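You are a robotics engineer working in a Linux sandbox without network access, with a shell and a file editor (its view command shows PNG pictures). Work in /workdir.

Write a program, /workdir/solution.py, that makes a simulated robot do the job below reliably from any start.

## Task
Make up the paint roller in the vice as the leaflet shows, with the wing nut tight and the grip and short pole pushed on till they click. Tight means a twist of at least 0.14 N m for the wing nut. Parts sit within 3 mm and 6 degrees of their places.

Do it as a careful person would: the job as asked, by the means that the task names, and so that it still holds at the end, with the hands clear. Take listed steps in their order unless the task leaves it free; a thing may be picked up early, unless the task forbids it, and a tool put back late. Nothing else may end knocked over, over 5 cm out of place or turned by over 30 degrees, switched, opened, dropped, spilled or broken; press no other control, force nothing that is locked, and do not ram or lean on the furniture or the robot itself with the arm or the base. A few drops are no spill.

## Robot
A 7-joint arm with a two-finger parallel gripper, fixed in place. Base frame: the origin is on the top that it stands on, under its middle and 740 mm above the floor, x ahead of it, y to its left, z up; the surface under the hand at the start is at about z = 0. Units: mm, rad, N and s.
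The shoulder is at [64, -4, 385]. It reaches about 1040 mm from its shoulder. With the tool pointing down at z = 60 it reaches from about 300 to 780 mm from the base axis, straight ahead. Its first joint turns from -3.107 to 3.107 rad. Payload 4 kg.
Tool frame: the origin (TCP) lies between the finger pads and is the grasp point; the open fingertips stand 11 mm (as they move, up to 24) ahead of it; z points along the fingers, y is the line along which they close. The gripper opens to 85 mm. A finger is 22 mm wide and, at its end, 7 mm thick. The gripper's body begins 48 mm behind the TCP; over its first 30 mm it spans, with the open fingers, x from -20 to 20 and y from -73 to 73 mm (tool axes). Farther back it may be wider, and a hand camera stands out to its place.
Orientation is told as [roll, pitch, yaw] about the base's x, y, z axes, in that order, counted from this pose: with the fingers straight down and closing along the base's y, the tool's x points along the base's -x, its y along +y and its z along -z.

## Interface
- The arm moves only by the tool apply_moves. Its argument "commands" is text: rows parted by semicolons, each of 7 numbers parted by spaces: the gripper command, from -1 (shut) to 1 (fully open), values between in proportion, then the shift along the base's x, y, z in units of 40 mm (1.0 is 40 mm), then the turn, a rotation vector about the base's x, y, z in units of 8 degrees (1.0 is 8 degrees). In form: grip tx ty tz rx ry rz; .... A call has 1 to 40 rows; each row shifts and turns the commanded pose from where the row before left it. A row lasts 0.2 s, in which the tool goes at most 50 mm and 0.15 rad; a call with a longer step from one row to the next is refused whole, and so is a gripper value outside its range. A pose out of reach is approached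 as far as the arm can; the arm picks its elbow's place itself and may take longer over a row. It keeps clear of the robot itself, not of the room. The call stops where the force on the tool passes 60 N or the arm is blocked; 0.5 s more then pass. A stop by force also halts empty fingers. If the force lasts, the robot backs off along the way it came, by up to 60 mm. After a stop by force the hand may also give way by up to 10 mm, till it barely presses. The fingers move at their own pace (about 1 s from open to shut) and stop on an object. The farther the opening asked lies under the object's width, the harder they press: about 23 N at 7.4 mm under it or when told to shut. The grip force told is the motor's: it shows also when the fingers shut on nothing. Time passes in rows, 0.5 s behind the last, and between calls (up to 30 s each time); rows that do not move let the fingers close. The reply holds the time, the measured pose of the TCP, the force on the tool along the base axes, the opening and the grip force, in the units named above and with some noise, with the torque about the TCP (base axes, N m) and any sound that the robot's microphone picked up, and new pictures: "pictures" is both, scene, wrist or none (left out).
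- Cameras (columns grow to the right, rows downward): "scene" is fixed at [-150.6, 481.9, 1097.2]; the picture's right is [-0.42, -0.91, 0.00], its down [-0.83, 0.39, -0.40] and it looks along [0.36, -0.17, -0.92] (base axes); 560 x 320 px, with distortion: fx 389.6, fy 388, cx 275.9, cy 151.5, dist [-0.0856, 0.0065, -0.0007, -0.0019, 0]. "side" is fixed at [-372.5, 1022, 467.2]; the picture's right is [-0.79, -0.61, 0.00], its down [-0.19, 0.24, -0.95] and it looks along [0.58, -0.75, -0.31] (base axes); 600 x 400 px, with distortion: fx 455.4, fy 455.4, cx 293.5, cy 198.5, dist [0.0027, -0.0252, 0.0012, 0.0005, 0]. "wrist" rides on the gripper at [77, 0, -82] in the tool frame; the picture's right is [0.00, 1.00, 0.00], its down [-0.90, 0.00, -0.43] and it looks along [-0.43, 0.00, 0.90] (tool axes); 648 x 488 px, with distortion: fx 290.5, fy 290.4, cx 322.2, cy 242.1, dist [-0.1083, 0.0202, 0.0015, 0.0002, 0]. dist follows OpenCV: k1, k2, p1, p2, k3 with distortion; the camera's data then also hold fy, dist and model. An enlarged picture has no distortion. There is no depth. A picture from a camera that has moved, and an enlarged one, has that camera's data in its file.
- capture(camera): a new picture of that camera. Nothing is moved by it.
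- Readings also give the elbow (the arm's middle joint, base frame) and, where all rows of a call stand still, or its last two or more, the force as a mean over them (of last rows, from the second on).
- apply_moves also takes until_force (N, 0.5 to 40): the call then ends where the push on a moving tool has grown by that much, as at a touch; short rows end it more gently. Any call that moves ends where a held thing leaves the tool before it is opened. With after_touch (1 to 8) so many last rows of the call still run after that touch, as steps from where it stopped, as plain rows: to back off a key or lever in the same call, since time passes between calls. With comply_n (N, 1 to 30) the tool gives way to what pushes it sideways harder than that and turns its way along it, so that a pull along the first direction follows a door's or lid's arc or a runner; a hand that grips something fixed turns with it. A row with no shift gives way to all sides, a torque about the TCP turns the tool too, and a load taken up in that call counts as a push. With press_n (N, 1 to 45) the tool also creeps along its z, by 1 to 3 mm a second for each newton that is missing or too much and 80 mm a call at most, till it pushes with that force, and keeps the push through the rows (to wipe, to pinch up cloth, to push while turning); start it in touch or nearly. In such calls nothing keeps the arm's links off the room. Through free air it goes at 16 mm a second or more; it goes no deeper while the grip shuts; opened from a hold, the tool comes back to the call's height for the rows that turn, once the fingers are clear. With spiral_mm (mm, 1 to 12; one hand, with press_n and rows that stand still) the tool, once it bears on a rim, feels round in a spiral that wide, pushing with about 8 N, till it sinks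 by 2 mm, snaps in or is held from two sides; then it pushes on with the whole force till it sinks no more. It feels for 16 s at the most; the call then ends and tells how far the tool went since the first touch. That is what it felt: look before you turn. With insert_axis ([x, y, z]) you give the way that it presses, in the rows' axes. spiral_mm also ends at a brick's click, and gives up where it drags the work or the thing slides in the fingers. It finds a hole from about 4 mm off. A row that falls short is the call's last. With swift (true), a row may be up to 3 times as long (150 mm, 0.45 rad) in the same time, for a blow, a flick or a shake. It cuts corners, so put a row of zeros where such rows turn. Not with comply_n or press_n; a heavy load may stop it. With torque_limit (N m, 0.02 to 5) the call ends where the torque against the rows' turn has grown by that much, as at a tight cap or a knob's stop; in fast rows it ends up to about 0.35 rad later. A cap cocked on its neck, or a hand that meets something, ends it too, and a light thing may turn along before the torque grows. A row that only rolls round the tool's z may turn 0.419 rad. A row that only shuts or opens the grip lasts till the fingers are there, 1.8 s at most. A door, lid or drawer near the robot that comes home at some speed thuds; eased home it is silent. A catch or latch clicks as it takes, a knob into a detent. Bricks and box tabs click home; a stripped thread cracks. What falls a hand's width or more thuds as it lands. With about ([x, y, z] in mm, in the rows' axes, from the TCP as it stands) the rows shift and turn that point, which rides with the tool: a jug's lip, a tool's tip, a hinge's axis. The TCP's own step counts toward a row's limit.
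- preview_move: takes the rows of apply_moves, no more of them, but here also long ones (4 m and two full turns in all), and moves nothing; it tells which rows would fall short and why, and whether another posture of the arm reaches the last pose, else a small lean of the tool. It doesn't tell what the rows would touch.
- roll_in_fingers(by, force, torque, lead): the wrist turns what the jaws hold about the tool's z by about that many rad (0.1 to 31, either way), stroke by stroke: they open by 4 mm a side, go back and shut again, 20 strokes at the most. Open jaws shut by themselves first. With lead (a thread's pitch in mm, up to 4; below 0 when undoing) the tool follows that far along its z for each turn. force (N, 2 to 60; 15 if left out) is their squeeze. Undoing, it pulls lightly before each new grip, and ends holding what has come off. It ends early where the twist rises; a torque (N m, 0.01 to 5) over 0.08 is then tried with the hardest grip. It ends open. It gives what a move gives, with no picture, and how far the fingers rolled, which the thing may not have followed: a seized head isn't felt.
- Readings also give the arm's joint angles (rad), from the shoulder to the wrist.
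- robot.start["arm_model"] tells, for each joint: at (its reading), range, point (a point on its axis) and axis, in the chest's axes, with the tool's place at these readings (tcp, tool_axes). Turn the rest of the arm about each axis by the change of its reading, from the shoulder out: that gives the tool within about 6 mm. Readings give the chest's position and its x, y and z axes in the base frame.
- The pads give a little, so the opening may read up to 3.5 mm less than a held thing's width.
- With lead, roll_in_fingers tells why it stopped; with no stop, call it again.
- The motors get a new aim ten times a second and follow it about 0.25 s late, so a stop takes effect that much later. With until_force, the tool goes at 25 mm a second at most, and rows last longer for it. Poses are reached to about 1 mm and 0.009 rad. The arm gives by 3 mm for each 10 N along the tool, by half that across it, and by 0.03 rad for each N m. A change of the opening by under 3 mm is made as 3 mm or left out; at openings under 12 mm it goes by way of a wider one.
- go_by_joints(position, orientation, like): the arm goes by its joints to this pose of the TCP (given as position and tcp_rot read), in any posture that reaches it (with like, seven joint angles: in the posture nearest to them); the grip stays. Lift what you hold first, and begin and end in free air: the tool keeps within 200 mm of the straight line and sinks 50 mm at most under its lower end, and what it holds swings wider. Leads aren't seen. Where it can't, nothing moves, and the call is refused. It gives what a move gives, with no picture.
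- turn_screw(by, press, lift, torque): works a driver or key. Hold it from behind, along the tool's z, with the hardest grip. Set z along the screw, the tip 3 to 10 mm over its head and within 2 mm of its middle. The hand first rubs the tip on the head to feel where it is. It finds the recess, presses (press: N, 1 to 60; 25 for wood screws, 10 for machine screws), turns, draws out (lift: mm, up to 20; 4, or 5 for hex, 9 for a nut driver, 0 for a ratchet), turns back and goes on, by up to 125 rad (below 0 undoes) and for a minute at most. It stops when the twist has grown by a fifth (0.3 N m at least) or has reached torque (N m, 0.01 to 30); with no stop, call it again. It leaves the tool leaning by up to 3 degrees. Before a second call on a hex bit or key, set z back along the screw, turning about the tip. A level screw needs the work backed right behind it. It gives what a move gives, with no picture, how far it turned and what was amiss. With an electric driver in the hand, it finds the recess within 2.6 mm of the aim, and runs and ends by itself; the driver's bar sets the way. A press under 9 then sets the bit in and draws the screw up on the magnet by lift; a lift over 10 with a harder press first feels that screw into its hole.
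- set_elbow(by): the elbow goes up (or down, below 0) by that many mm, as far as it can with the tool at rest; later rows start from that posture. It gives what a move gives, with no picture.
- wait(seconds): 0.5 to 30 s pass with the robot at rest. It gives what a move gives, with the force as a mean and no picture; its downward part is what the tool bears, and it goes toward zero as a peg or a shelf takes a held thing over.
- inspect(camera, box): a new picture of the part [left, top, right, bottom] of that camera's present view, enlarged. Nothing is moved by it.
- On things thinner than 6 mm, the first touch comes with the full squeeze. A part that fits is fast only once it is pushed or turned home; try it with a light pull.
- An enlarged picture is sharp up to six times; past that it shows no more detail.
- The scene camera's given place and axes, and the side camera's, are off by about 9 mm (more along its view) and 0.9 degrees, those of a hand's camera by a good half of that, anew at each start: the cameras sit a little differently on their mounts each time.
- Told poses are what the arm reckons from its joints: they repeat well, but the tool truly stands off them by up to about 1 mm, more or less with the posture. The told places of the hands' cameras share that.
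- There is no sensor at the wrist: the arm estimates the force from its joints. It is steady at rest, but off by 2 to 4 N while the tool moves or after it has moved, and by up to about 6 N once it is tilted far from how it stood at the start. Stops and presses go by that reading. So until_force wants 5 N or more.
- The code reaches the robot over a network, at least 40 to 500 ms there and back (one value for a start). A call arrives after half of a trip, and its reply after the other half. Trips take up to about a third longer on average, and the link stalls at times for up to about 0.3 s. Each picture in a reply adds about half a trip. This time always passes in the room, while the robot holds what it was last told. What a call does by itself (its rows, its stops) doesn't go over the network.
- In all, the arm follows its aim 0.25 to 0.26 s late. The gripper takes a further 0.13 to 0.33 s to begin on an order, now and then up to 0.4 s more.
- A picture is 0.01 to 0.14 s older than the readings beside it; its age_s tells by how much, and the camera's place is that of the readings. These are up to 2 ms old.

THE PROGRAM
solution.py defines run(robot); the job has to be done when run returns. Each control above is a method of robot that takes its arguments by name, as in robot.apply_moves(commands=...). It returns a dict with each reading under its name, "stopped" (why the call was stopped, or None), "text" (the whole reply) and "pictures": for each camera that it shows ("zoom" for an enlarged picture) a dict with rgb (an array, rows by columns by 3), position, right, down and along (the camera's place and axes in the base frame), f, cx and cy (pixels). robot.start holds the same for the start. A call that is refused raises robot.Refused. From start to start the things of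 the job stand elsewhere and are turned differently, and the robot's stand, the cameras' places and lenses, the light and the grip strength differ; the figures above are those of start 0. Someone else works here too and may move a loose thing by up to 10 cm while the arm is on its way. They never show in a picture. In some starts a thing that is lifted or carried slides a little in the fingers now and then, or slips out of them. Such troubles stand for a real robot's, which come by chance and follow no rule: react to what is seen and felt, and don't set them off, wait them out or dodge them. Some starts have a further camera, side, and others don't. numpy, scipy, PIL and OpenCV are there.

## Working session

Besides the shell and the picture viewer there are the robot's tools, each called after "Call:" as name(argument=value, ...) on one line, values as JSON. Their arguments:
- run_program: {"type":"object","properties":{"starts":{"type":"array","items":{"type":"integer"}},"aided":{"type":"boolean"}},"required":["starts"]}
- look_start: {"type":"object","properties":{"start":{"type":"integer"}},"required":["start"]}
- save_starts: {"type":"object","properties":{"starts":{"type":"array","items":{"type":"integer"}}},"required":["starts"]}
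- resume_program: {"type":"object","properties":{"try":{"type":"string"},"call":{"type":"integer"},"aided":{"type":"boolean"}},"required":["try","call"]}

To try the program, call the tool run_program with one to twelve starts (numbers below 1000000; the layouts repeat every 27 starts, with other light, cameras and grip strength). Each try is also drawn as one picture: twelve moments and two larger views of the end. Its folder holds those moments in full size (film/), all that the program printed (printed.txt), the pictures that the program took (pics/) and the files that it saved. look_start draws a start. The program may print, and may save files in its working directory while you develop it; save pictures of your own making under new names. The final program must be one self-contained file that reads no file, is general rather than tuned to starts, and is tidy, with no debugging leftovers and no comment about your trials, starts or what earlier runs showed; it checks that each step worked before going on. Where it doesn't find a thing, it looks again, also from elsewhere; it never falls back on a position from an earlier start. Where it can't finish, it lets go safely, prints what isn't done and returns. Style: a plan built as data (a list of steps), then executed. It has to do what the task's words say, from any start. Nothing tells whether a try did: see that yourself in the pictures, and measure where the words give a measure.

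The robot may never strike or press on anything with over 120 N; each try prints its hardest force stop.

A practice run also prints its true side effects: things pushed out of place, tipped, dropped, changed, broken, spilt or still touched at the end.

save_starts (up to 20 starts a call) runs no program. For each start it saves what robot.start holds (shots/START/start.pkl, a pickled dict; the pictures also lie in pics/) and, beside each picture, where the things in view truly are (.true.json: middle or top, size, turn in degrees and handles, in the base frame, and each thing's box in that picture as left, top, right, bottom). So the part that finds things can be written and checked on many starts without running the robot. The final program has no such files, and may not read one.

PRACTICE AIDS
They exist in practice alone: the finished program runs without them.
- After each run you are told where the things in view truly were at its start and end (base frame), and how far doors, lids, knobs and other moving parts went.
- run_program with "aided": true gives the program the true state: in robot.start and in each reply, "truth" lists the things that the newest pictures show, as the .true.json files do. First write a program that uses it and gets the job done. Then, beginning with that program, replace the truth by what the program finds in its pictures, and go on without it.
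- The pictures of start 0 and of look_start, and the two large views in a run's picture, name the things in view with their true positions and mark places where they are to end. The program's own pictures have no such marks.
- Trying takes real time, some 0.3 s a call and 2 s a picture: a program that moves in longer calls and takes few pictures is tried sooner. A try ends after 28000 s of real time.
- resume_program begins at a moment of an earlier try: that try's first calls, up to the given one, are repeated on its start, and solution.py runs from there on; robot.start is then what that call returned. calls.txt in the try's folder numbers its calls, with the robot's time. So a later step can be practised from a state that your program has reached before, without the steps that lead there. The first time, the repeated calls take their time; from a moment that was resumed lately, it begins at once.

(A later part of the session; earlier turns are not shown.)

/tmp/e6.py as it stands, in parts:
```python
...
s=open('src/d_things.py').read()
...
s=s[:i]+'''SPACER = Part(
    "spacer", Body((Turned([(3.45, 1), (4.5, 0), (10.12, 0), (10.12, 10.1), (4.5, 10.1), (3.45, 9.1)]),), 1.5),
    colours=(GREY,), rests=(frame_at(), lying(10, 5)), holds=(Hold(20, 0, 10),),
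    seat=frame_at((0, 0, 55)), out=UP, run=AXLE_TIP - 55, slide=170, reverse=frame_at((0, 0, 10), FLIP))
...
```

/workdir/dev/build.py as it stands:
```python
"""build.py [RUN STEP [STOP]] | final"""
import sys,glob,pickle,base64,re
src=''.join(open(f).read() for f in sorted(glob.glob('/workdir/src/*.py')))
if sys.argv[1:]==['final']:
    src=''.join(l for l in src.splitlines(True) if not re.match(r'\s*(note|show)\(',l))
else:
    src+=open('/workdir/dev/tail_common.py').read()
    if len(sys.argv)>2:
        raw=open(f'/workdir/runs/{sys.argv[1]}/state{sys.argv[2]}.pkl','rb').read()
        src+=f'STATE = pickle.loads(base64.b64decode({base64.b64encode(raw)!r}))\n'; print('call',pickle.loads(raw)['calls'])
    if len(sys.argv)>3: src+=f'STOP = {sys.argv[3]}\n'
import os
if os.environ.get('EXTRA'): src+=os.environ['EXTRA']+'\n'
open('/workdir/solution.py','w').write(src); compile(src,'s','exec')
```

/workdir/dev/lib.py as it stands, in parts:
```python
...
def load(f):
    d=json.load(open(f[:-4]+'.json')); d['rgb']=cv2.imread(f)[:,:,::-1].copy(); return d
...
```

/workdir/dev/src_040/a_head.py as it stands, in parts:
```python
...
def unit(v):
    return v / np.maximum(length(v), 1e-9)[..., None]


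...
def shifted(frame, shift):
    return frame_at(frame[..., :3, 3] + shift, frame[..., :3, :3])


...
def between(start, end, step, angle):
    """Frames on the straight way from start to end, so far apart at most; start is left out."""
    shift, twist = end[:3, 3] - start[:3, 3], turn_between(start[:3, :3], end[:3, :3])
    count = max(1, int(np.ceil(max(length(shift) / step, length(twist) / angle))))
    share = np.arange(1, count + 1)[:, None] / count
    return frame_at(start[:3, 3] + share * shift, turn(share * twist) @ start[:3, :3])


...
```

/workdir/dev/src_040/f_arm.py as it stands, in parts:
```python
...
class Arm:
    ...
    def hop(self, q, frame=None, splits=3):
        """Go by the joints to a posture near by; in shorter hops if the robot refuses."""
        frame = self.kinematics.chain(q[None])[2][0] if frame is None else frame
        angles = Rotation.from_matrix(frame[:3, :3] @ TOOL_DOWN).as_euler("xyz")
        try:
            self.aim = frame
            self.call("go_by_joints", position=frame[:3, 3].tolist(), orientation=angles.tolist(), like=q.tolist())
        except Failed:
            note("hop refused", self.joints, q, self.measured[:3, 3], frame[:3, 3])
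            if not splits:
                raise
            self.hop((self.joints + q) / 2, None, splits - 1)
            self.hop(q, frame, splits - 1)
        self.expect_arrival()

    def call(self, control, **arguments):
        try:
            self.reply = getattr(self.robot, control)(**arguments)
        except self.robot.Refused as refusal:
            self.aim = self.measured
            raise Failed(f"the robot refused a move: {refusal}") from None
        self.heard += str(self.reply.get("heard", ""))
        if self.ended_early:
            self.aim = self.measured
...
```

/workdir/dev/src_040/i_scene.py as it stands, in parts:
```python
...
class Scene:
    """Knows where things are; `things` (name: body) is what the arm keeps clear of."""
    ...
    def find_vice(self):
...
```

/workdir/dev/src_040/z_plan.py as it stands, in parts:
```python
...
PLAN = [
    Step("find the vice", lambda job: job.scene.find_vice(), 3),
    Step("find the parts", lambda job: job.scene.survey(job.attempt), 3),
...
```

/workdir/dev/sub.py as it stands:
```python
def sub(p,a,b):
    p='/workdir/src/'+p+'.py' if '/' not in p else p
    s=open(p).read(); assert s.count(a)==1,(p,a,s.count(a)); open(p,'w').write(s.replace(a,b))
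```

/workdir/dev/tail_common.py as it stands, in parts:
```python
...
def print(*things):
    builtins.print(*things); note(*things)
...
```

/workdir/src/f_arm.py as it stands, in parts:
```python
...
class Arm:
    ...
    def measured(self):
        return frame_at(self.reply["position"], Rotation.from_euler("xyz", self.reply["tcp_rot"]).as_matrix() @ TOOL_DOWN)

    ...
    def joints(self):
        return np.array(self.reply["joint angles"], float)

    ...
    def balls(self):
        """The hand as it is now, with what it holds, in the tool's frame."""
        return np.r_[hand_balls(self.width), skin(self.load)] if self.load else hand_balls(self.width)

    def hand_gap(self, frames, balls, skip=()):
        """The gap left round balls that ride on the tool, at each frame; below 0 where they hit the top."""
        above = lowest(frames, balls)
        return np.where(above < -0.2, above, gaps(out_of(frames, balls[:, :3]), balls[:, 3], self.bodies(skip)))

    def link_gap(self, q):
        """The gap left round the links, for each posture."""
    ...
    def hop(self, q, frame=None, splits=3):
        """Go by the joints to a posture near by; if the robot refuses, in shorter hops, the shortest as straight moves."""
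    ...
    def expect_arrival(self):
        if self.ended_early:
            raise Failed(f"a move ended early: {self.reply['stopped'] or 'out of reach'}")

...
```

```bash
cd /workdir; cat > dev/t91.py <<'E'
exec(open('dev/lib.py').read())
def note(*a): pass
class Stop(Exception): pass
class R:
    class Refused(Exception): pass
    def __init__(s,n): s.start=pickle.load(open(f'shots/{n}/start.pkl','rb'))
    def go_by_joints(s,**k): s.first=k; raise Stop
for n in sorted(int(p.split('/')[1]) for p in glob.glob('shots/*/start.pkl')):
    r=R(n); sc=Scene(r); q=sc.arm.joints
    lg=sc.arm.link_gap(q[None])[0]; hg=sc.arm.hand_gap(sc.arm.measured[None],sc.arm.balls())[0]
    out=''
    try: sc.find_vice()
    except Stop: out=np.array(r.first['like'])-q
    except Failed as e: out=e
    print(n,n%27,q,r.start['position'],round(lg),round(hg),out,flush=True)
E
timeout 550 python3 dev/t91.py
```

```text
0 0 [ 0.8   0.23  0.06  1.34 -0.01  1.57  2.4 ] [357.9, 284.8, 482.6] 25 25 [ 0.17  0.15 -0.06  0.14 -0.09 -0.28  0.05]
1 1 [ 0.3   0.27 -0.41  1.49  0.11  1.41  2.42] [393.0, 237.3, 430.9] 25 25 [-0.05  0.    0.14  0.05 -0.   -0.05 -1.66]
2 2 [ 1.01  0.26 -0.06  1.54  0.02  1.34  2.08] [265.7, 360.5, 410.6] 8 25 [ 0.06  0.11  0.02 -0.13  0.03  0.03 -1.56]
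3 3 [ 0.25  0.48 -0.43  1.28  0.2   1.43  2.48] [487.3, 240.2, 405.8] 25 25 [ 0.34  0.05  0.21 -0.05 -0.15 -0.01 -0.02]
4 4 [-0.46  0.47  0.36  1.32 -0.16  1.38 -2.33] [445.8, -310.9, 390.3] 25 25 [ 0.4  -0.17 -0.18  0.25  0.13 -0.08 -0.15]
5 5 [-0.02  0.31 -0.66  1.61  0.19  1.29  2.47] [416.2, 184.6, 390.6] 25 25 [ 0.41  0.02  0.33 -0.04 -0.15 -0.01 -0.  ]
6 6 [ 0.28  0.31 -0.39  1.39  0.12  1.46  2.48] [426.5, 227.4, 443.7] 25 25 [ 0.41  0.07  0.19 -0.01 -0.11 -0.07 -0.02]
7 7 [-0.02  0.51 -0.7   1.18  0.32  1.56  2.52] [512.6, 178.4, 442.9] 25 25 [ 0.4  -0.08  0.35  0.17 -0.21 -0.14 -0.03]
8 8 [ 1.27  0.34 -0.1   1.51  0.03  1.29  1.77] [160.0, 431.0, 385.5] -9 25 [-0.02  0.08  0.03 -0.11  0.02  0.04 -1.46]
9 9 [ 2.16 -0.7   1.44  1.61  0.7   1.62  2.42] [451.3, -6.0, 421.0] 25 25 [-0.45  0.19 -0.36  0.08 -0.2  -0.11  0.03]
10 10 [-0.5   0.43 -1.14  1.52  0.39  1.45  2.48] [447.2, 106.6, 424.2] 25 25 [ 0.29  0.03  0.57 -0.11 -0.25 -0.05  0.01]
11 11 [ 1.63  0.33 -0.03  1.47  0.01  1.35  1.49] [25.0, 440.5, 403.9] -47 25 [-0.14  0.06  0.01 -0.06  0.03  0.01 -1.37]
12 12 [ 1.41  0.32  0.06  1.4  -0.02  1.42  1.79] [146.6, 436.0, 427.5] -29 25 [-0.26 -0.02 -0.03  0.11 -0.04 -0.09  0.34]
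13 13 [-0.55  0.44 -1.25  1.36  0.42  1.62  2.49] [449.9, 94.4, 477.9] 25 25 [ 0.45 -0.03  0.42  0.05 -0.17 -0.12 -0.01]
17 17 [ 1.74  0.18 -0.05  1.58  0.01  1.38  1.35] [-21.4, 375.5, 428.3] -47 25 [-0.25  0.    0.    0.    0.    0.    0.  ]
44 17 [ 1.03  0.24 -0.05  1.69  0.01  1.22  2.06] [247.3, 345.3, 376.8] 3 25 [ 0.06  0.11  0.02 -0.17  0.03  0.07 -1.56]
71 17 [ 0.32  0.35 -0.41  1.45  0.14  1.38  2.41] [420.6, 248.9, 412.8] 25 25 [ 0.31  0.1   0.2  -0.12 -0.12  0.01  0.01]
98 17 [ 1.52  0.14 -0.02  1.56  0.    1.44  1.61] [71.8, 369.5, 451.6] -43 25 [-0.1   0.15  0.01 -0.14  0.03 -0.   -1.4 ]
125 17 [ 1.46  0.27 -0.62  1.61  0.16  1.31  1.04] [-81.3, 367.1, 402.1] -38 25 [-0.07  0.1   0.21 -0.14 -0.02  0.03 -1.22]
152 17 [ 1.44  0.36 -0.05  1.47  0.02  1.32  1.65] [100.8, 448.7, 392.1] -28 25 [-0.07  0.09  0.02 -0.12  0.03  0.04 -1.42]
179 17 [ 1.45  0.13 -0.02  1.6   0.    1.41  1.67] [96.2, 363.7, 440.9] -36 25 [-0.07  0.16  0.01 -0.17  0.03  0.01 -1.42]
206 17 [ 0.95  0.31 -0.05  1.59  0.02  1.24  2.14] [292.5, 355.0, 375.7] 21 25 [ 0.1   0.09  0.02 -0.14  0.03  0.06 -1.58]
1007 8 [ 1.52  0.35 -0.04  1.4   0.02  1.39  1.58] [69.7, 454.5, 412.4] -37 25 [-0.1   0.08  0.01 -0.08  0.03  0.01 -1.4 ]
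1010 11 [ 1.73  0.16 -0.01  1.5   0.    1.48  1.4 ] [-6.2, 375.5, 460.4] -53 25 [-0.18  0.11  0.   -0.06  0.03 -0.04 -1.34]
1011 12 [-0.6   0.4  -1.12  1.49  0.36  1.48  2.62] [455.0, 62.5, 437.0] 25 25 [ 0.24 -0.05  0.01  0.16 -0.11 -0.2  -0.56]
1013 14 [ 0.07  0.21  0.34  1.49 -0.07  1.46 -2.87] [453.3, -76.5, 450.3] 25 25 [ 0.21  0.09 -0.34  0.11  0.17 -0.2   0.29]
1014 15 [ 0.08  0.24  0.73  1.4  -0.16  1.56 -2.5 ] [421.8, -182.6, 478.8] 25 25 [-0.3   0.01 -0.37  0.13  0.13 -0.16  0.  ]
1015 16 [ 1.38  0.11 -0.01  1.54  0.    1.49  1.76] [126.9, 354.2, 467.3] -27 25 [-0.35  0.37  0.01 -0.22 -0.1  -0.15  0.67]
1016 17 [ 0.39  0.46 -0.31  1.23  0.14  1.47  2.46] [473.3, 267.3, 423.5] 25 25 [ 0.27  0.05  0.16 -0.02 -0.12 -0.04 -0.02]
1017 18 [ 1.02  0.2  -0.05  1.53  0.01  1.41  2.07] [251.3, 343.2, 437.1] 4 25 [-0.08  0.25 -0.57 -0.07  0.16 -0.12  0.12]
1018 19 [ 0.38  0.47 -0.28  1.33  0.13  1.35  2.48] [478.6, 257.4, 382.2] 25 25 [ 0.    0.02  0.09 -0.04 -0.01  0.01 -1.68]
1019 20 [-0.54  0.41 -1.1   1.5   0.36  1.46  2.57] [452.2, 86.0, 430.1] 25 25 [ 0.34 -0.03  0.37  0.03 -0.16 -0.07 -0.02]
1020 21 [ 0.41  0.26 -0.34  1.46  0.09  1.43  2.39] [382.8, 254.0, 439.3] 25 25 [ 0.25  0.08  0.11 -0.06  0.   -0.02 -1.67]
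1021 22 [ 0.06  0.6  -0.68  1.15  0.36  1.51  2.47] [534.6, 206.9, 408.0] 25 25 [ 0.43 -0.02  0.34  0.02 -0.23 -0.06 -0.02]
1022 23 [-0.08  0.2  -0.72  1.5   0.13  1.49  2.5 ] [387.1, 179.1, 462.3] 25 25 [ 0.36  0.1   0.24 -0.06 -0.08 -0.05 -0.02]
1023 24 [ 0.93  0.28 -0.06  1.49  0.02  1.37  2.16] [298.6, 349.8, 418.1] 18 25 [ 0.1   0.11  0.02 -0.13  0.03  0.02 -1.59]
1024 25 [ 1.38  0.11 -0.01  1.54  0.    1.49  1.76] [126.4, 353.9, 468.5] -27 25 [-0.25  0.37  0.01 -0.21 -0.1  -0.15  0.67]
1034 8 [ 1.44  0.13 -0.04  1.53  0.01  1.48  1.67] [95.1, 364.3, 464.3] -36 25 [-0.07  0.16  0.01 -0.15  0.03 -0.01 -1.42]
1037 11 [ 0.13  0.28 -0.58  1.43  0.15  1.48  2.44] [406.4, 215.2, 452.2] 25 25 [ 0.37  0.09  0.29 -0.04 -0.13 -0.07  0.  ]
1038 12 [ 1.15  0.33 -0.08  1.44  0.03  1.37  1.91] [217.5, 414.5, 410.4] 4 25 [-0.25 -0.03  0.08  0.16 -0.13 -0.12  0.55]
1040 14 [-0.59  0.39 -1.09  1.45  0.34  1.51  2.65] [455.5, 61.5, 449.8] 25 25 [ 0.25 -0.03  0.55  0.06 -0.22 -0.12 -0.04]
1041 15 [-1.32  0.11  0.08  1.57 -0.01  1.46 -1.74] [124.6, -354.9, 458.5] 25 25 [ 0.4   0.08 -0.04  0.04  0.06 -0.11 -0.38]
1042 16 [-0.01  0.5  -0.7   1.22  0.32  1.53  2.5 ] [505.7, 185.4, 435.2] 25 25 [ 0.34  0.01  0.23  0.02 -0.14 -0.05 -0.02]
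1043 17 [ 1.68  0.17 -0.04  1.57  0.    1.4   1.41] [1.1, 375.8, 436.4] -49 25 [-0.25  0.    0.    0.    0.    0.    0.  ]
1044 18 [ 0.86  0.27  0.01  1.54 -0.    1.33  2.29] [333.2, 316.2, 405.4] 24 25 [ 0.06  0.18 -0.63 -0.07  0.17 -0.04 -0.1 ]
1045 19 [-0.16  0.23  0.48  1.4  -0.11  1.54 -2.5 ] [411.8, -204.6, 473.6] 25 25 [ 0.27  0.12 -0.24 -0.03  0.1  -0.09 -0.03]
1046 20 [-0.36  0.36 -1.05  1.35  0.31  1.6   2.49] [440.0, 135.0, 483.1] 25 25 [ 0.42 -0.03  0.52  0.12 -0.21 -0.17  0.  ]
1047 21 [ 0.43  0.48 -0.28  1.33  0.13  1.34  2.43] [465.7, 279.9, 379.2] 25 25 [ 0.25 -0.    0.09 -0.   -0.01  0.   -1.69]
1048 22 [-0.53  0.43 -1.2   1.45  0.4   1.53  2.49] [448.3, 100.4, 448.0] 25 25 [ 0.46 -0.02  0.4   0.02 -0.19 -0.12 -0.24]
1049 23 [ 1.3   0.38 -0.06  1.44  0.02  1.32  1.78] [164.8, 446.9, 389.6] -6 25 [-0.29  0.12  0.06 -0.14 -0.12  0.03  0.65]
1061 8 [ 1.7   0.19 -0.13  1.57  0.03  1.38  1.31] [-31.2, 375.0, 429.9] -46 25 [-0.25  0.    0.    0.    0.    0.    0.  ]
1064 11 [ 1.22  0.1  -0.01  1.59  0.    1.45  1.91] [176.1, 332.2, 457.0] -11 25 [-0.14 -0.02 -0.11 -0.05  0.   -0.14  0.14]
1065 12 [-0.31  0.35 -1.01  1.35  0.3   1.6   2.48] [436.3, 146.4, 483.1] 25 25 [ 0.4  -0.02  0.34  0.09 -0.13 -0.12 -0.01]
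1070 17 [ 1.55  0.39 -0.1   1.48  0.04  1.27  1.49] [35.9, 458.6, 373.7] -35 25 [-0.1   0.07  0.03 -0.12  0.02  0.06 -1.36]
1088 8 [ 1.29  0.23 -0.65  1.45  0.14  1.52  1.2 ] [-28.6, 375.3, 470.3] -48 25 [-0.02  0.12  0.22 -0.1  -0.01 -0.03 -1.27]
1091 11 [ 0.16  0.26 -0.47  1.4   0.12  1.51  2.51] [414.3, 200.0, 465.7] 25 25 [ 0.36  0.09  0.24 -0.   -0.11 -0.1  -0.03]
1092 12 [ 1.14  0.3  -0.07  1.44  0.02  1.4   1.93] [220.9, 403.2, 423.1] 0 25 [-0.23 -0.01  0.07  0.16 -0.13 -0.15  0.53]
1097 17 [-0.13  0.21 -0.76  1.56  0.14  1.43  2.49] [385.7, 175.7, 445.2] 25 25 [ 0.35  0.11  0.25 -0.12 -0.08 -0.01 -0.02]
1115 8 [ 1.21  0.3  -0.03  1.4   0.01  1.44  1.9 ] [202.8, 412.7, 435.3] -9 25 [ 0.    0.09  0.01 -0.08  0.03 -0.   -1.5 ]
1118 11 [ 1.61  0.15 -0.02  1.55  0.    1.44  1.51] [39.5, 374.9, 450.6] -51 25 [-0.14  0.1   0.01 -0.06  0.03 -0.03 -1.38]
1119 12 [ 1.4   0.32 -0.07  1.54  0.02  1.28  1.67] [111.9, 430.3, 386.2] -27 25 [-0.25 -0.01  0.04  0.03 -0.06 -0.02  0.39]
1124 17 [ 1.3   0.35 -0.12  1.49  0.05  1.31  1.72] [142.7, 437.4, 390.2] -12 25 [-0.02  0.09  0.04 -0.13  0.02  0.05 -1.44]
```

```bash
cd /workdir; cat > /tmp/e.py <<'E'
exec(open('dev/sub.py').read())
sub('z_plan','job.scene.find_vice(), 3)','job.scene.find_vice(), 6)')
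E
python3 /tmp/e.py; EXTRA="STOP = 1" python3 dev/build.py
```

```text
(no output)
```

Call:
run_program(starts=[1010,1043,1061,1118,1088,1034])

```text
start 1010: the program ran to its end; ended at 15 s after 6 calls; force stops 0; side effects: none; picture: runs/045_start1010/film.png
truly, at the start (base frame, mm): 
truly, at the end (base frame, mm): 
The roller is made up.

start 1043: the program ran to its end; ended at 19 s after 7 calls; force stops 0; side effects: none; picture: runs/045_start1043/film.png
truly, at the start (base frame, mm): spacer bush middle [112.0, 641.0, 5.0], turned -170.0 degrees; roller hub middle [185.0, 417.0, 14.0], turned 75.0 degrees; fleece sleeve middle [161.0, 560.0, 75.0], turned -62.0 degrees; roller hub middle [436.0, 700.0, 14.0], turned 127.0 degrees; wing nut middle [384.0, 380.0, 7.0], turned -30.0 degrees; roller grip middle [201.0, 308.0, 30.0], turned -177.0 degrees; short click pole middle [406.0, 155.0, 30.0], turned -180.0 degrees
truly, at the end (base frame, mm): spacer bush middle [112.0, 641.0, 5.0], turned -170.0 degrees; roller hub middle [185.0, 417.0, 14.0], turned 75.0 degrees; fleece sleeve middle [161.0, 560.0, 75.0], turned -62.0 degrees; roller hub middle [436.0, 700.0, 14.0], turned 127.0 degrees; wing nut middle [384.0, 380.0, 7.0], turned -30.0 degrees; roller grip middle [201.0, 308.0, 30.0], turned -177.0 degrees; short click pole middle [406.0, 155.0, 30.0], turned -180.0 degrees; leaflet middle [540.0, 434.0, 133.0], turned -90.0 degrees
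The roller is made up.

start 1061: the program ran to its end; ended at 30 s after 48 calls; force stops 0; side effects: none; picture: runs/045_start1061/film.png
truly, at the start (base frame, mm): spacer bush middle [464.0, 668.0, 5.0], turned 72.0 degrees; roller hub middle [235.0, 570.0, 14.0], turned -63.0 degrees; fleece sleeve middle [408.0, 401.0, 75.0], turned -168.0 degrees; roller hub middle [312.0, 646.0, 14.0], turned 116.0 degrees; wing nut middle [65.0, 478.0, 7.0], turned -162.0 degrees; roller grip middle [201.0, 308.0, 30.0], turned -177.0 degrees; short click pole middle [406.0, 155.0, 30.0], turned -180.0 degrees
truly, at the end (base frame, mm): spacer bush middle [464.0, 668.0, 5.0], turned 72.0 degrees; roller hub middle [235.0, 570.0, 14.0], turned -63.0 degrees; fleece sleeve middle [408.0, 401.0, 75.0], turned -168.0 degrees; roller hub middle [312.0, 646.0, 14.0], turned 116.0 degrees; wing nut middle [65.0, 478.0, 7.0], turned -162.0 degrees; roller grip middle [201.0, 308.0, 30.0], turned -177.0 degrees; short click pole middle [406.0, 155.0, 30.0], turned -180.0 degrees; leaflet middle [559.0, 330.0, 133.0], turned -90.0 degrees
Trouble, trying to find the vice: the robot refused a move: it found no way there; nothing moved.
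Trouble, trying to find the vice: the robot refused a move: it found no way there; nothing moved.
Trouble, trying to find the vice: a move ended early: out of reach.
Trouble, trying to find the vice: a move ended early: stopped in row 1: the arm was blocked (arm near the robot's body); the commanded pose is now the measured one.
Trouble, trying to find the vice: there is no free way for the arm.
The roller is made up.

start 1118: the program ran to its end; ended at 17 s after 6 calls; force stops 0; side effects: none; picture: runs/045_start1118/film.png
truly, at the start (base frame, mm): 
truly, at the end (base frame, mm): 
The roller is made up.

start 1088: the program ran to its end; ended at 15 s after 6 calls; force stops 0; side effects: none; picture: runs/045_start1088/film.png
truly, at the start (base frame, mm): spacer bush middle [464.0, 668.0, 5.0], turned 72.0 degrees; roller hub middle [235.0, 570.0, 14.0], turned -63.0 degrees; fleece sleeve middle [408.0, 401.0, 75.0], turned -168.0 degrees; roller hub middle [312.0, 646.0, 14.0], turned 116.0 degrees; wing nut middle [65.0, 478.0, 7.0], turned -162.0 degrees; roller grip middle [201.0, 308.0, 30.0], turned -177.0 degrees; short click pole middle [406.0, 155.0, 30.0], turned -180.0 degrees
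truly, at the end (base frame, mm): spacer bush middle [464.0, 668.0, 5.0], turned 72.0 degrees; roller hub middle [235.0, 570.0, 14.0], turned -63.0 degrees; fleece sleeve middle [408.0, 401.0, 75.0], turned -168.0 degrees; roller hub middle [312.0, 646.0, 14.0], turned 116.0 degrees; wing nut middle [65.0, 478.0, 7.0], turned -162.0 degrees; roller grip middle [201.0, 308.0, 30.0], turned -177.0 degrees; short click pole middle [406.0, 155.0, 30.0], turned -180.0 degrees; leaflet middle [559.0, 330.0, 133.0], turned -90.0 degrees
The roller is made up.

start 1034: the program ran to its end; ended at 17 s after 6 calls; force stops 0; side effects: none; picture: runs/045_start1034/film.png
truly, at the start (base frame, mm): spacer bush middle [464.0, 668.0, 5.0], turned 72.0 degrees; roller hub middle [236.0, 570.0, 14.0], turned -63.0 degrees; fleece sleeve middle [408.0, 401.0, 75.0], turned -168.0 degrees; roller hub middle [313.0, 646.0, 14.0], turned 116.0 degrees; wing nut middle [65.0, 478.0, 7.0], turned -162.0 degrees; roller grip middle [201.0, 308.0, 30.0], turned -177.0 degrees; short click pole middle [406.0, 155.0, 30.0], turned 180.0 degrees
truly, at the end (base frame, mm): spacer bush middle [464.0, 668.0, 5.0], turned 72.0 degrees; roller hub middle [236.0, 570.0, 14.0], turned -63.0 degrees; fleece sleeve middle [408.0, 401.0, 75.0], turned -168.0 degrees; roller hub middle [313.0, 646.0, 14.0], turned 116.0 degrees; wing nut middle [65.0, 478.0, 7.0], turned -162.0 degrees; roller grip middle [201.0, 308.0, 30.0], turned -177.0 degrees; short click pole middle [406.0, 155.0, 30.0], turned 180.0 degrees; leaflet middle [559.0, 330.0, 133.0], turned -90.0 degrees
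The roller is made up.
```

```bash
cd /workdir; for d in runs/043_*; do echo $d; grep -v "to drop\|====" $d/log.txt | cut -c1-130; done
```

```text
runs/043_*grep: runs/043_*/log.txt: No such file or directory
```

```bash
cd /workdir; grep -v "to drop\|====" runs/045_start1061/log.txt | cut -c1-190 | awk 'NR<14 || NR%4==0 || !/hop refused/'; grep -c "hop refused" runs/045_*/log.txt
```

```text
[0s c0] hop refused [ 1.7   0.19 -0.13  1.57  0.03  1.38  1.31] [ 1.45  0.19 -0.13  1.57  0.03  1.38  1.31] [-31.2 375.  429.9] [ 65.54 385.24 430.04]
[0s c0] hop refused [ 1.7   0.19 -0.13  1.57  0.03  1.38  1.31] [ 1.57  0.19 -0.13  1.57  0.03  1.38  1.31] [-31.2 375.  429.9] [ 17.46 382.9  430.04]
[0s c0] hop refused [ 1.7   0.19 -0.13  1.57  0.03  1.38  1.31] [ 1.63  0.19 -0.13  1.57  0.03  1.38  1.31] [-31.2 375.  429.9] [ -6.38 379.49 430.04]
[1s c0] hop refused [ 1.7   0.19 -0.13  1.57  0.03  1.38  1.31] [ 1.66  0.19 -0.13  1.57  0.03  1.38  1.31] [-31.2 375.  429.9] [-18.21 377.22 430.04]
[1s c1] hop refused [ 1.67  0.18 -0.12  1.58  0.02  1.38  1.31] [ 1.63  0.19 -0.13  1.57  0.03  1.38  1.31] [-18.1 376.7 429.8] [ -6.38 379.49 430.04]
[1s c2] hop refused [ 1.78  0.18  0.05  1.58 -0.01  1.38  1.34] [ 1.57  0.19 -0.13  1.57  0.03  1.38  1.31] [ -5.8 379.7 430. ] [ 17.46 382.9  430.04]
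[1s c2] hop refused [ 1.78  0.18  0.05  1.58 -0.01  1.38  1.34] [ 1.68  0.18 -0.04  1.58  0.01  1.38  1.32] [ -5.8 379.7 430. ] [  5.74 381.4  429.73]
[2s c3] hop refused [ 1.76  0.18  0.06  1.58 -0.01  1.38  1.35] [ 1.57  0.19 -0.13  1.57  0.03  1.38  1.31] [  5.9 381.8 430. ] [ 17.46 382.9  430.04]
[2s c4] 
[2s c4] Trouble, trying to find the vice: the robot refused a move: it found no way there; nothing moved.
[3s c4] hop refused [ 1.87  0.18  0.23  1.58 -0.04  1.38  1.38] [ 1.57  0.18  0.23  1.58 -0.04  1.38  1.38] [ 16.8 382.3 429.7] [131.43 378.15 429.52]
[3s c4] hop refused [ 1.87  0.18  0.23  1.58 -0.04  1.38  1.38] [ 1.72  0.18  0.23  1.58 -0.04  1.38  1.38] [ 16.8 382.3 429.7] [ 74.11 384.55 429.52]
[3s c4] hop refused [ 1.87  0.18  0.23  1.58 -0.04  1.38  1.38] [ 1.79  0.18  0.23  1.58 -0.04  1.38  1.38] [ 16.8 382.3 429.7] [ 45.25 384.51 429.52]
[3s c6] hop refused [ 1.93  0.18  0.4   1.59 -0.07  1.39  1.42] [ 1.72  0.18  0.23  1.58 -0.04  1.38  1.38] [ 45.4 384.4 430.4] [ 74.11 384.55 429.52]
[4s c8] 
[4s c8] Trouble, trying to find the vice: the robot refused a move: it found no way there; nothing moved.
[5s c8] hop refused [ 2.04  0.2   0.63  1.59 -0.12  1.39  1.48] [ 2.01  0.2   0.63  1.59 -0.12  1.39  1.48] [ 73.5 384.1 430.1] [ 85.82 383.49 430.03]
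[6s c9] 
[6s c9] Trouble, trying to find the vice: a move ended early: out of reach.
[6s c9] hop refused [ 2.04  0.2   0.63  1.59 -0.12  1.39  1.48] [ 1.91  0.2   0.63  1.59 -0.12  1.39  1.48] [ 76.6 384.  430.1] [124.99 378.85 430.1 ]
[7s c11] hop refused [ 2.07  0.21  0.77  1.6  -0.15  1.4   1.51] [ 1.91  0.2   0.63  1.59 -0.12  1.39  1.48] [101.5 382.5 429.8] [124.99 378.85 430.1 ]
[8s c12]     apply_moves stopped in row 1: the arm was blocked (arm near the robot's body); the None [101.5, 382.5, 429.8] [0.1, -0.2, 0.3]
[8s c12] 
[8s c12] Trouble, trying to find the vice: a move ended early: stopped in row 1: the arm was blocked (arm near the robot's body); the commanded pose is now the measured one.
[10s c12] 
[10s c12] Trouble, trying to find the vice: there is no free way for the arm.
[20s c21] vice [303.68 460.97  15.  ] [307.61 501.2   -2.82] 0.44
[20s c21] The roller is made up.
[20s c21] end t 30.1
runs/045_start1010/log.txt:0
runs/045_start1034/log.txt:0
runs/045_start1043/log.txt:0
runs/045_start1061/log.txt:27
runs/045_start1088/log.txt:0
runs/045_start1118/log.txt:0
```

```bash
cd /workdir; cat > solution.py <<'E'
import numpy as np
def run(robot):
    r=robot.start; print(r['joint angles'], r['position'], r['elbow'])
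    p=np.array(r['position'])-(64,0,0); t=np.array([p[1],-p[0],0]); t/=np.linalg.norm(t)
    for i in range(2):
        r=robot.apply_moves(commands='; '.join([f'1 {1.2*t[0]:.3f} {1.2*t[1]:.3f} 0 0 0 0']*3+['1 0 0 0 0 0 0']))
        print(r['joint angles'], r['position'], r['elbow'], r['stopped'], r['text'][:200].replace('\n',' | '))
        try:
            q=np.array(r['joint angles']); q[0]-=0.1
            r=robot.go_by_joints(position=(np.array(r['position'])+20*t).tolist(), orientation=r['tcp_rot'], like=q.tolist()); print('ok', r['joint angles']); break
        except robot.Refused as e: print(e)
    raise RuntimeError('experiment only')
E
```

```text
(no output)
```

Call:
run_program(starts=[1061,17,1043,1010])

```text
start 1061: the program crashed; ended at 2 s after 4 calls; force stops 0; side effects: none; picture: runs/046_start1061/film.png
truly, at the start (base frame, mm): spacer bush middle [464.0, 668.0, 5.0], turned 72.0 degrees; roller hub middle [235.0, 570.0, 14.0], turned -63.0 degrees; fleece sleeve middle [408.0, 401.0, 75.0], turned -168.0 degrees; roller hub middle [312.0, 646.0, 14.0], turned 116.0 degrees; wing nut middle [65.0, 478.0, 7.0], turned -162.0 degrees; roller grip middle [201.0, 308.0, 30.0], turned -177.0 degrees; short click pole middle [406.0, 155.0, 30.0], turned -180.0 degrees
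truly, at the end (base frame, mm): spacer bush middle [464.0, 668.0, 5.0], turned 72.0 degrees; roller hub middle [235.0, 570.0, 14.0], turned -63.0 degrees; fleece sleeve middle [408.0, 401.0, 75.0], turned -168.0 degrees; roller hub middle [312.0, 646.0, 14.0], turned 116.0 degrees; wing nut middle [65.0, 478.0, 7.0], turned -162.0 degrees; roller grip middle [201.0, 308.0, 30.0], turned -177.0 degrees; short click pole middle [406.0, 155.0, 30.0], turned -180.0 degrees
[1.695, 0.188, -0.134, 1.573, 0.026, 1.382, 1.307] [-31.2, 375.0, 429.9] [56.0, 78.1, 797.9]
[1.667, 0.188, -0.127, 1.573, 0.024, 1.381, 1.346] [-17.8, 377.9, 429.7] [58.1, 78.2, 798.2] None t: 1.2 | position: [-17.8, 377.9, 429.7] | tcp_rot: [0.0, 0.0, 0.0] | contact_force: [-0.9, -0.4, -0.2] | wrist_torque: [0.01, -0.11, -0.07] | grip_width: 85.2 | grasp_force: 0.0 | joint angles: [1.667, 0.188, -0.1
it found no way there; nothing moved
[1.667, 0.188, -0.127, 1.573, 0.024, 1.381, 1.346] [-17.8, 378.0, 429.7] [58.1, 78.2, 798.2] None t: 2.1 | position: [-17.8, 378.0, 429.7] | tcp_rot: [0.0, 0.0, 0.0] | contact_force: [-0.9, -0.3, -0.2] | wrist_torque: [-0.01, -0.11, -0.07] | grip_width: 85.2 | grasp_force: 0.0 | joint angles: [1.667, 0.188, -0.
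it found no way there; nothing moved
Traceback (most recent call last):
  File "solution.py", line 12, in run
    raise RuntimeError('experiment only')
RuntimeError: experiment only

start 17: the program crashed; ended at 2 s after 4 calls; force stops 0; side effects: none; picture: runs/046_start17/film.png
truly, at the start (base frame, mm): spacer bush middle [112.0, 641.0, 5.0], turned -170.0 degrees; roller hub middle [185.0, 417.0, 14.0], turned 75.0 degrees; fleece sleeve middle [161.0, 560.0, 75.0], turned -62.0 degrees; roller hub middle [436.0, 700.0, 14.0], turned 127.0 degrees; wing nut middle [384.0, 380.0, 7.0], turned -30.0 degrees; roller grip middle [201.0, 308.0, 30.0], turned -177.0 degrees; short click pole middle [406.0, 155.0, 30.0], turned -180.0 degrees
truly, at the end (base frame, mm): spacer bush middle [112.0, 641.0, 5.0], turned -170.0 degrees; roller hub middle [185.0, 417.0, 14.0], turned 75.0 degrees; fleece sleeve middle [161.0, 560.0, 75.0], turned -62.0 degrees; roller hub middle [436.0, 700.0, 14.0], turned 127.0 degrees; wing nut middle [384.0, 380.0, 7.0], turned -30.0 degrees; roller grip middle [201.0, 308.0, 30.0], turned -177.0 degrees; short click pole middle [406.0, 155.0, 30.0], turned -180.0 degrees
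[1.74, 0.182, -0.049, 1.583, 0.009, 1.375, 1.351] [-21.4, 375.5, 428.3] [52.0, 76.1, 799.0]
[1.716, 0.182, -0.042, 1.583, 0.007, 1.375, 1.384] [-9.8, 377.9, 428.3] [54.1, 76.0, 799.0] None t: 1.3 | position: [-9.8, 377.9, 428.3] | tcp_rot: [0.0, 0.0, 0.0] | contact_force: [0.8, -0.7, -0.5] | wrist_torque: [-0.02, 0.26, 0.14] | grip_width: 85.3 | grasp_force: 0.2 | joint angles: [1.716, 0.182, -0.042,
it found no way there; nothing moved
[1.716, 0.182, -0.042, 1.583, 0.007, 1.375, 1.384] [-9.8, 378.0, 428.3] [54.1, 76.0, 799.0] None t: 2.3 | position: [-9.8, 378.0, 428.3] | tcp_rot: [0.0, 0.0, 0.0] | contact_force: [1.0, -0.8, -0.3] | wrist_torque: [-0.01, 0.29, 0.13] | grip_width: 85.3 | grasp_force: 0.1 | joint angles: [1.716, 0.182, -0.042,
it found no way there; nothing moved
Traceback (most recent call last):
  File "solution.py", line 12, in run
    raise RuntimeError('experiment only')
RuntimeError: experiment only

start 1043: the program crashed; ended at 4 s after 4 calls; force stops 0; side effects: none; picture: runs/046_start1043/film.png
truly, at the start (base frame, mm): spacer bush middle [112.0, 641.0, 5.0], turned -170.0 degrees; roller hub middle [185.0, 417.0, 14.0], turned 75.0 degrees; fleece sleeve middle [161.0, 560.0, 75.0], turned -62.0 degrees; roller hub middle [436.0, 700.0, 14.0], turned 127.0 degrees; wing nut middle [384.0, 380.0, 7.0], turned -30.0 degrees; roller grip middle [201.0, 308.0, 30.0], turned -177.0 degrees; short click pole middle [406.0, 155.0, 30.0], turned -180.0 degrees
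truly, at the end (base frame, mm): spacer bush middle [112.0, 641.0, 5.0], turned -170.0 degrees; roller hub middle [185.0, 417.0, 14.0], turned 75.0 degrees; fleece sleeve middle [161.0, 560.0, 75.0], turned -62.0 degrees; roller hub middle [436.0, 700.0, 14.0], turned 127.0 degrees; wing nut middle [384.0, 380.0, 7.0], turned -30.0 degrees; roller grip middle [201.0, 308.0, 30.0], turned -177.0 degrees; short click pole middle [406.0, 155.0, 30.0], turned -180.0 degrees
[1.681, 0.169, -0.045, 1.574, 0.003, 1.398, 1.412] [1.1, 375.8, 436.4] [58.2, 71.1, 800.1]
[1.796, 0.169, 0.222, 1.574, -0.044, 1.4, 1.569] [40.1, 382.3, 436.7] [49.0, 72.0, 798.9] None t: 1.6 | position: [40.1, 382.3, 436.7] | tcp_rot: [0.001, 0.007, -0.004] | contact_force: [-0.2, -0.1, -0.9] | wrist_torque: [-0.12, -0.18, 0.13] | grip_width: 85.1 | grasp_force: 0.0 | joint angles: [1.796, 0.169
it found no way there; nothing moved
[1.897, 0.267, 0.735, 1.508, -0.187, 1.435, 1.983] [146.7, 399.8, 436.3] [30.1, 111.9, 789.1] None t: 3.9 | position: [146.7, 399.8, 436.3] | tcp_rot: [0.001, 0.007, -0.004] | contact_force: [-1.4, -0.4, -0.3] | wrist_torque: [-0.21, -0.2, 0.08] | grip_width: 85.1 | grasp_force: 0.0 | joint angles: [1.897, 0.267
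it found no way there; nothing moved
Traceback (most recent call last):
  File "solution.py", line 12, in run
    raise RuntimeError('experiment only')
RuntimeError: experiment only

start 1010: the program crashed; ended at 3 s after 2 calls; force stops 0; side effects: none; picture: runs/046_start1010/film.png
truly, at the start (base frame, mm): 
truly, at the end (base frame, mm): 
[1.73, 0.164, -0.014, 1.503, 0.002, 1.477, 1.398] [-6.2, 375.5, 460.4] [54.1, 69.0, 799.9]
[1.372, 0.232, -0.01, 1.417, 0.002, 1.494, 1.759] [135.9, 402.4, 460.1] [84.0, 94.0, 793.9] None t: 2.0 | position: [135.9, 402.4, 460.1] | tcp_rot: [-0.002, 0.001, 0.0] | contact_force: [0.4, -1.7, -1.7] | wrist_torque: [0.19, -0.11, 0.04] | grip_width: 85.2 | grasp_force: 0.1 | joint angles: [1.372, 0.232, -
ok [1.292, 0.251, -0.061, 1.393, 0.014, 1.499, 1.792]
Traceback (most recent call last):
  File "solution.py", line 12, in run
    raise RuntimeError('experiment only')
RuntimeError: experiment only
```

```bash
cd /workdir; cat > solution.py <<'E'
import numpy as np, re
def run(robot):
    r=robot.start; print(r['joint angles'], r['position'], r['elbow'])
    p=np.array(r['position'])-(64,0,0); t=np.array([p[1],-p[0],0]); t/=np.linalg.norm(t); o=np.array([-t[1],t[0],0]); d=np.array([0,0,-1.])
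    def rows(v,n=6): return '; '.join([f'1 {v[0]/40/n:.3f} {v[1]/40/n:.3f} {v[2]/40/n:.3f} 0 0 0']*n)
    for name,v in dict(t=100*t,back=-50*t,out=120*o,inn=-60*o,down=90*d,up=-60*d,outdown=120*o+60*d).items():
        print(name, robot.preview_move(commands=rows(v))['text'][:330].replace('\n',' | '))
        if name in('out','down','outdown'): print('    then t', robot.preview_move(commands=rows(v)+'; '+rows(200*t))['text'][:330].replace('\n',' | '))
    r=robot.apply_moves(commands=rows(120*o+60*d)+'; 1 0 0 0 0 0 0')
    print(r['joint angles'], r['position'], r['elbow'], r['stopped'])
    try:
        q=np.array(r['joint angles']); q[0]-=0.25; p=np.array(r['position'])-(64,0,0); c,s=np.cos(.25),np.sin(.25)
        r=robot.go_by_joints(position=[64+c*p[0]+s*p[1],c*p[1]-s*p[0],p[2]], orientation=[0,0,-0.25], like=q.tolist()); print('ok', r['joint angles'])
    except robot.Refused as e: print(e)
    raise SystemExit('experiment only')
E
```

```text
(no output)
```

Call:
run_program(starts=[1061,17])

```text
start 1061: the program crashed; ended at 1 s after 12 calls; force stops 0; side effects: none; picture: runs/047_start1061/film.png
truly, at the start (base frame, mm): spacer bush middle [464.0, 668.0, 5.0], turned 72.0 degrees; roller hub middle [235.0, 570.0, 14.0], turned -63.0 degrees; fleece sleeve middle [408.0, 401.0, 75.0], turned -168.0 degrees; roller hub middle [312.0, 646.0, 14.0], turned 116.0 degrees; wing nut middle [65.0, 478.0, 7.0], turned -162.0 degrees; roller grip middle [201.0, 308.0, 30.0], turned -177.0 degrees; short click pole middle [406.0, 155.0, 30.0], turned -180.0 degrees
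truly, at the end (base frame, mm): spacer bush middle [464.0, 668.0, 5.0], turned 72.0 degrees; roller hub middle [235.0, 570.0, 14.0], turned -63.0 degrees; fleece sleeve middle [408.0, 401.0, 75.0], turned -168.0 degrees; roller hub middle [312.0, 646.0, 14.0], turned 116.0 degrees; wing nut middle [65.0, 478.0, 7.0], turned -162.0 degrees; roller grip middle [201.0, 308.0, 30.0], turned -177.0 degrees; short click pole middle [406.0, 155.0, 30.0], turned -180.0 degrees
[1.695, 0.188, -0.134, 1.573, 0.026, 1.382, 1.307] [-31.2, 375.0, 429.9] [56.0, 78.1, 797.9]
t would fall short: row 1, 3, 5 (row 1: the arm would meet the robot's body; short by 8.0 mm and 0.0 rad; another posture of the arm reaches the last pose)
back would fall short: row 1, 2, 3, 4, 5, 6 (row 1: the arm would meet the robot's body; short by 6.0 mm and 0.0 rad; another posture of the arm reaches the last pose)
out would fall short: row 1, 2, 3, 4, 5, 6 (row 1: the arm would meet the robot's body; short by 18.0 mm and 0.0 rad; another posture of the arm reaches the last pose)
    then t would fall short: row 1, 2, 3, 4, 5, 6, 7, 8, 9, 10, 11, 12 (row 1: the arm would meet the robot's body; short by 18.0 mm and 0.0 rad; another posture of the arm reaches the last pose)
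inn every row is in reach
down would fall short: row 4 (row 4: the arm would meet the robot's body; short by 15.0 mm and 0.0 rad; another posture of the arm reaches the last pose)
    then t would fall short: row 4 (row 4: the arm would meet the robot's body; short by 15.0 mm and 0.0 rad; another posture of the arm reaches the last pose)
up would fall short: row 3, 4, 5, 6 (row 3: the arm would meet the robot's body; short by 10.0 mm and 0.0 rad; another posture of the arm reaches the last pose)
outdown would fall short: row 1, 2, 3, 4, 5, 6 (row 1: the arm would meet the robot's body; short by 20.0 mm and 0.0 rad; another posture of the arm reaches the last pose)
    then t would fall short: row 1, 2, 3, 4, 5, 6, 7, 8, 9, 10, 11, 12 (row 1: the arm would meet the robot's body; short by 20.0 mm and 0.0 rad; another posture of the arm reaches the last pose)
[1.696, 0.195, -0.136, 1.567, 0.028, 1.379, 1.307] [-31.9, 377.1, 428.7] [55.1, 81.2, 798.2] None
it found no way there; nothing moved
experiment only

start 17: the program crashed; ended at 2 s after 12 calls; force stops 0; side effects: none; picture: runs/047_start17/film.png
truly, at the start (base frame, mm): spacer bush middle [112.0, 641.0, 5.0], turned -170.0 degrees; roller hub middle [185.0, 417.0, 14.0], turned 75.0 degrees; fleece sleeve middle [161.0, 560.0, 75.0], turned -62.0 degrees; roller hub middle [436.0, 700.0, 14.0], turned 127.0 degrees; wing nut middle [384.0, 380.0, 7.0], turned -30.0 degrees; roller grip middle [201.0, 308.0, 30.0], turned -177.0 degrees; short click pole middle [406.0, 155.0, 30.0], turned -180.0 degrees
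truly, at the end (base frame, mm): spacer bush middle [112.0, 641.0, 5.0], turned -170.0 degrees; roller hub middle [185.0, 417.0, 14.0], turned 75.0 degrees; fleece sleeve middle [161.0, 560.0, 75.0], turned -62.0 degrees; roller hub middle [436.0, 700.0, 14.0], turned 127.0 degrees; wing nut middle [384.0, 380.0, 7.0], turned -30.0 degrees; roller grip middle [201.0, 308.0, 30.0], turned -177.0 degrees; short click pole middle [406.0, 155.0, 30.0], turned -180.0 degrees
[1.74, 0.182, -0.049, 1.583, 0.009, 1.375, 1.351] [-21.4, 375.5, 428.3] [52.0, 76.1, 799.0]
t would fall short: row 2, 4 (row 2: the arm would meet the robot's body; short by 17.0 mm and 0.0 rad; another posture of the arm reaches the last pose)
back would fall short: row 1, 2, 3, 4, 5, 6 (row 1: the arm would meet the robot's body; short by 7.0 mm and 0.0 rad; another posture of the arm reaches the last pose)
out would fall short: row 1, 2, 3, 4, 5, 6 (row 1: the arm would meet the robot's body; short by 16.0 mm and 0.0 rad; another posture of the arm reaches the last pose)
    then t would fall short: row 1, 2, 3, 4, 5, 6, 7, 8, 9, 10, 11, 12 (row 1: the arm would meet the robot's body; short by 16.0 mm and 0.0 rad; another posture of the arm reaches the last pose)
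inn every row is in reach
down every row is in reach
    then t every row is in reach
up would fall short: row 2, 3, 4, 5, 6 (row 2: the arm would meet the robot's body; short by 6.0 mm and 0.0 rad; another posture of the arm reaches the last pose)
outdown would fall short: row 2, 3, 4, 5, 6 (row 2: the arm would meet the robot's body; short by 22.0 mm and 0.0 rad; another posture of the arm reaches the last pose)
    then t would fall short: row 2, 3, 4, 5, 6, 7, 8, 9, 10, 11, 12 (row 2: the arm would meet the robot's body; short by 22.0 mm and 0.0 rad; another posture of the arm reaches the last pose)
[1.738, 0.182, -0.052, 1.583, 0.009, 1.375, 1.351] [-21.3, 375.5, 428.4] [53.0, 75.9, 798.8] stopped in row 1: the arm was blocked (arm near the robot's body); the commanded pose is now the measured one
it found no way there; nothing moved
experiment only
```

```bash
cd /workdir; cp dev/src_040/f_arm.py src/f_arm.py; cat > /tmp/e.py <<'E'
exec(open('dev/sub.py').read())
sub('f_arm','''            if not splits:
                raise
            self.hop((self.joints + q) / 2, None, splits - 1)
            self.hop(q, frame, splits - 1)
        self.expect_arrival()
''','''            if not splits:
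                self.draw_in()
                raise
            self.hop((self.joints + q) / 2, None, splits - 1)
            self.hop(q, frame, splits - 1)
        self.expect_arrival()

    def draw_in(self):
        """Free an elbow that is caught at the head of the mast, by a straight move toward the shoulder."""
        inward = unit((self.kinematics.shoulder - self.aim[:3, 3]) * (1, 1, 0))
        way = between(self.aim, shifted(self.aim, 60 * inward), 15, 0.1)
        if self.link_gap(self.joints[None])[0] < 0 and self.hand_gap(way, self.balls()).min() > 15:
            self.rows(way)
''')
E
python3 /tmp/e.py; grep -n "def between" -A8 src/a_head.py; EXTRA="STOP = 1" python3 dev/build.py
```

```text
100:def between(start, end, step, angle):
101-    """Frames on the straight way from start to end, so far apart at most; start is left out."""
102-    shift, twist = end[:3, 3] - start[:3, 3], turn_between(start[:3, :3], end[:3, :3])
103-    count = max(1, int(np.ceil(max(length(shift) / step, length(twist) / angle))))
104-    share = np.arange(1, count + 1)[:, None] / count
105-    return frame_at(start[:3, 3] + share * shift, turn(share * twist) @ start[:3, :3])
106-
107-
108-def along_lines(starts, ends, step):
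```

Call:
run_program(starts=[1061,17,1043])

```text
start 1061: the program ran to its end; ended at 18 s after 12 calls; force stops 0; side effects: none; picture: runs/048_start1061/film.png
truly, at the start (base frame, mm): spacer bush middle [464.0, 668.0, 5.0], turned 72.0 degrees; roller hub middle [235.0, 570.0, 14.0], turned -63.0 degrees; fleece sleeve middle [408.0, 401.0, 75.0], turned -168.0 degrees; roller hub middle [312.0, 646.0, 14.0], turned 116.0 degrees; wing nut middle [65.0, 478.0, 7.0], turned -162.0 degrees; roller grip middle [201.0, 308.0, 30.0], turned -177.0 degrees; short click pole middle [406.0, 155.0, 30.0], turned -180.0 degrees
truly, at the end (base frame, mm): spacer bush middle [464.0, 668.0, 5.0], turned 72.0 degrees; roller hub middle [235.0, 570.0, 14.0], turned -63.0 degrees; fleece sleeve middle [408.0, 401.0, 75.0], turned -168.0 degrees; roller hub middle [312.0, 646.0, 14.0], turned 116.0 degrees; wing nut middle [65.0, 478.0, 7.0], turned -162.0 degrees; roller grip middle [201.0, 308.0, 30.0], turned -177.0 degrees; short click pole middle [406.0, 155.0, 30.0], turned -180.0 degrees; leaflet middle [559.0, 330.0, 133.0], turned -90.0 degrees
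Trouble, trying to find the vice: the robot refused a move: it found no way there; nothing moved.
The roller is made up.

start 17: the program ran to its end; ended at 19 s after 12 calls; force stops 0; side effects: none; picture: runs/048_start17/film.png
truly, at the start (base frame, mm): spacer bush middle [112.0, 641.0, 5.0], turned -170.0 degrees; roller hub middle [185.0, 417.0, 14.0], turned 75.0 degrees; fleece sleeve middle [161.0, 560.0, 75.0], turned -62.0 degrees; roller hub middle [436.0, 700.0, 14.0], turned 127.0 degrees; wing nut middle [384.0, 380.0, 7.0], turned -30.0 degrees; roller grip middle [201.0, 308.0, 30.0], turned -177.0 degrees; short click pole middle [406.0, 155.0, 30.0], turned -180.0 degrees
truly, at the end (base frame, mm): spacer bush middle [112.0, 641.0, 5.0], turned -170.0 degrees; roller hub middle [185.0, 417.0, 14.0], turned 75.0 degrees; fleece sleeve middle [161.0, 560.0, 75.0], turned -62.0 degrees; roller hub middle [436.0, 700.0, 14.0], turned 127.0 degrees; wing nut middle [384.0, 380.0, 7.0], turned -30.0 degrees; roller grip middle [201.0, 308.0, 30.0], turned -177.0 degrees; short click pole middle [406.0, 155.0, 30.0], turned -180.0 degrees; leaflet middle [540.0, 434.0, 133.0], turned -90.0 degrees
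Trouble, trying to find the vice: the robot refused a move: it found no way there; nothing moved.
The roller is made up.

start 1043: the program ran to its end; ended at 19 s after 7 calls; force stops 0; side effects: none; picture: runs/048_start1043/film.png
truly, at the start (base frame, mm): spacer bush middle [112.0, 641.0, 5.0], turned -170.0 degrees; roller hub middle [185.0, 417.0, 14.0], turned 75.0 degrees; fleece sleeve middle [161.0, 560.0, 75.0], turned -62.0 degrees; roller hub middle [436.0, 700.0, 14.0], turned 127.0 degrees; wing nut middle [384.0, 380.0, 7.0], turned -30.0 degrees; roller grip middle [201.0, 308.0, 30.0], turned -177.0 degrees; short click pole middle [406.0, 155.0, 30.0], turned -180.0 degrees
truly, at the end (base frame, mm): spacer bush middle [112.0, 641.0, 5.0], turned -170.0 degrees; roller hub middle [185.0, 417.0, 14.0], turned 75.0 degrees; fleece sleeve middle [161.0, 560.0, 75.0], turned -62.0 degrees; roller hub middle [436.0, 700.0, 14.0], turned 127.0 degrees; wing nut middle [384.0, 380.0, 7.0], turned -30.0 degrees; roller grip middle [201.0, 308.0, 30.0], turned -177.0 degrees; short click pole middle [406.0, 155.0, 30.0], turned -180.0 degrees; leaflet middle [540.0, 434.0, 133.0], turned -90.0 degrees
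The roller is made up.
```

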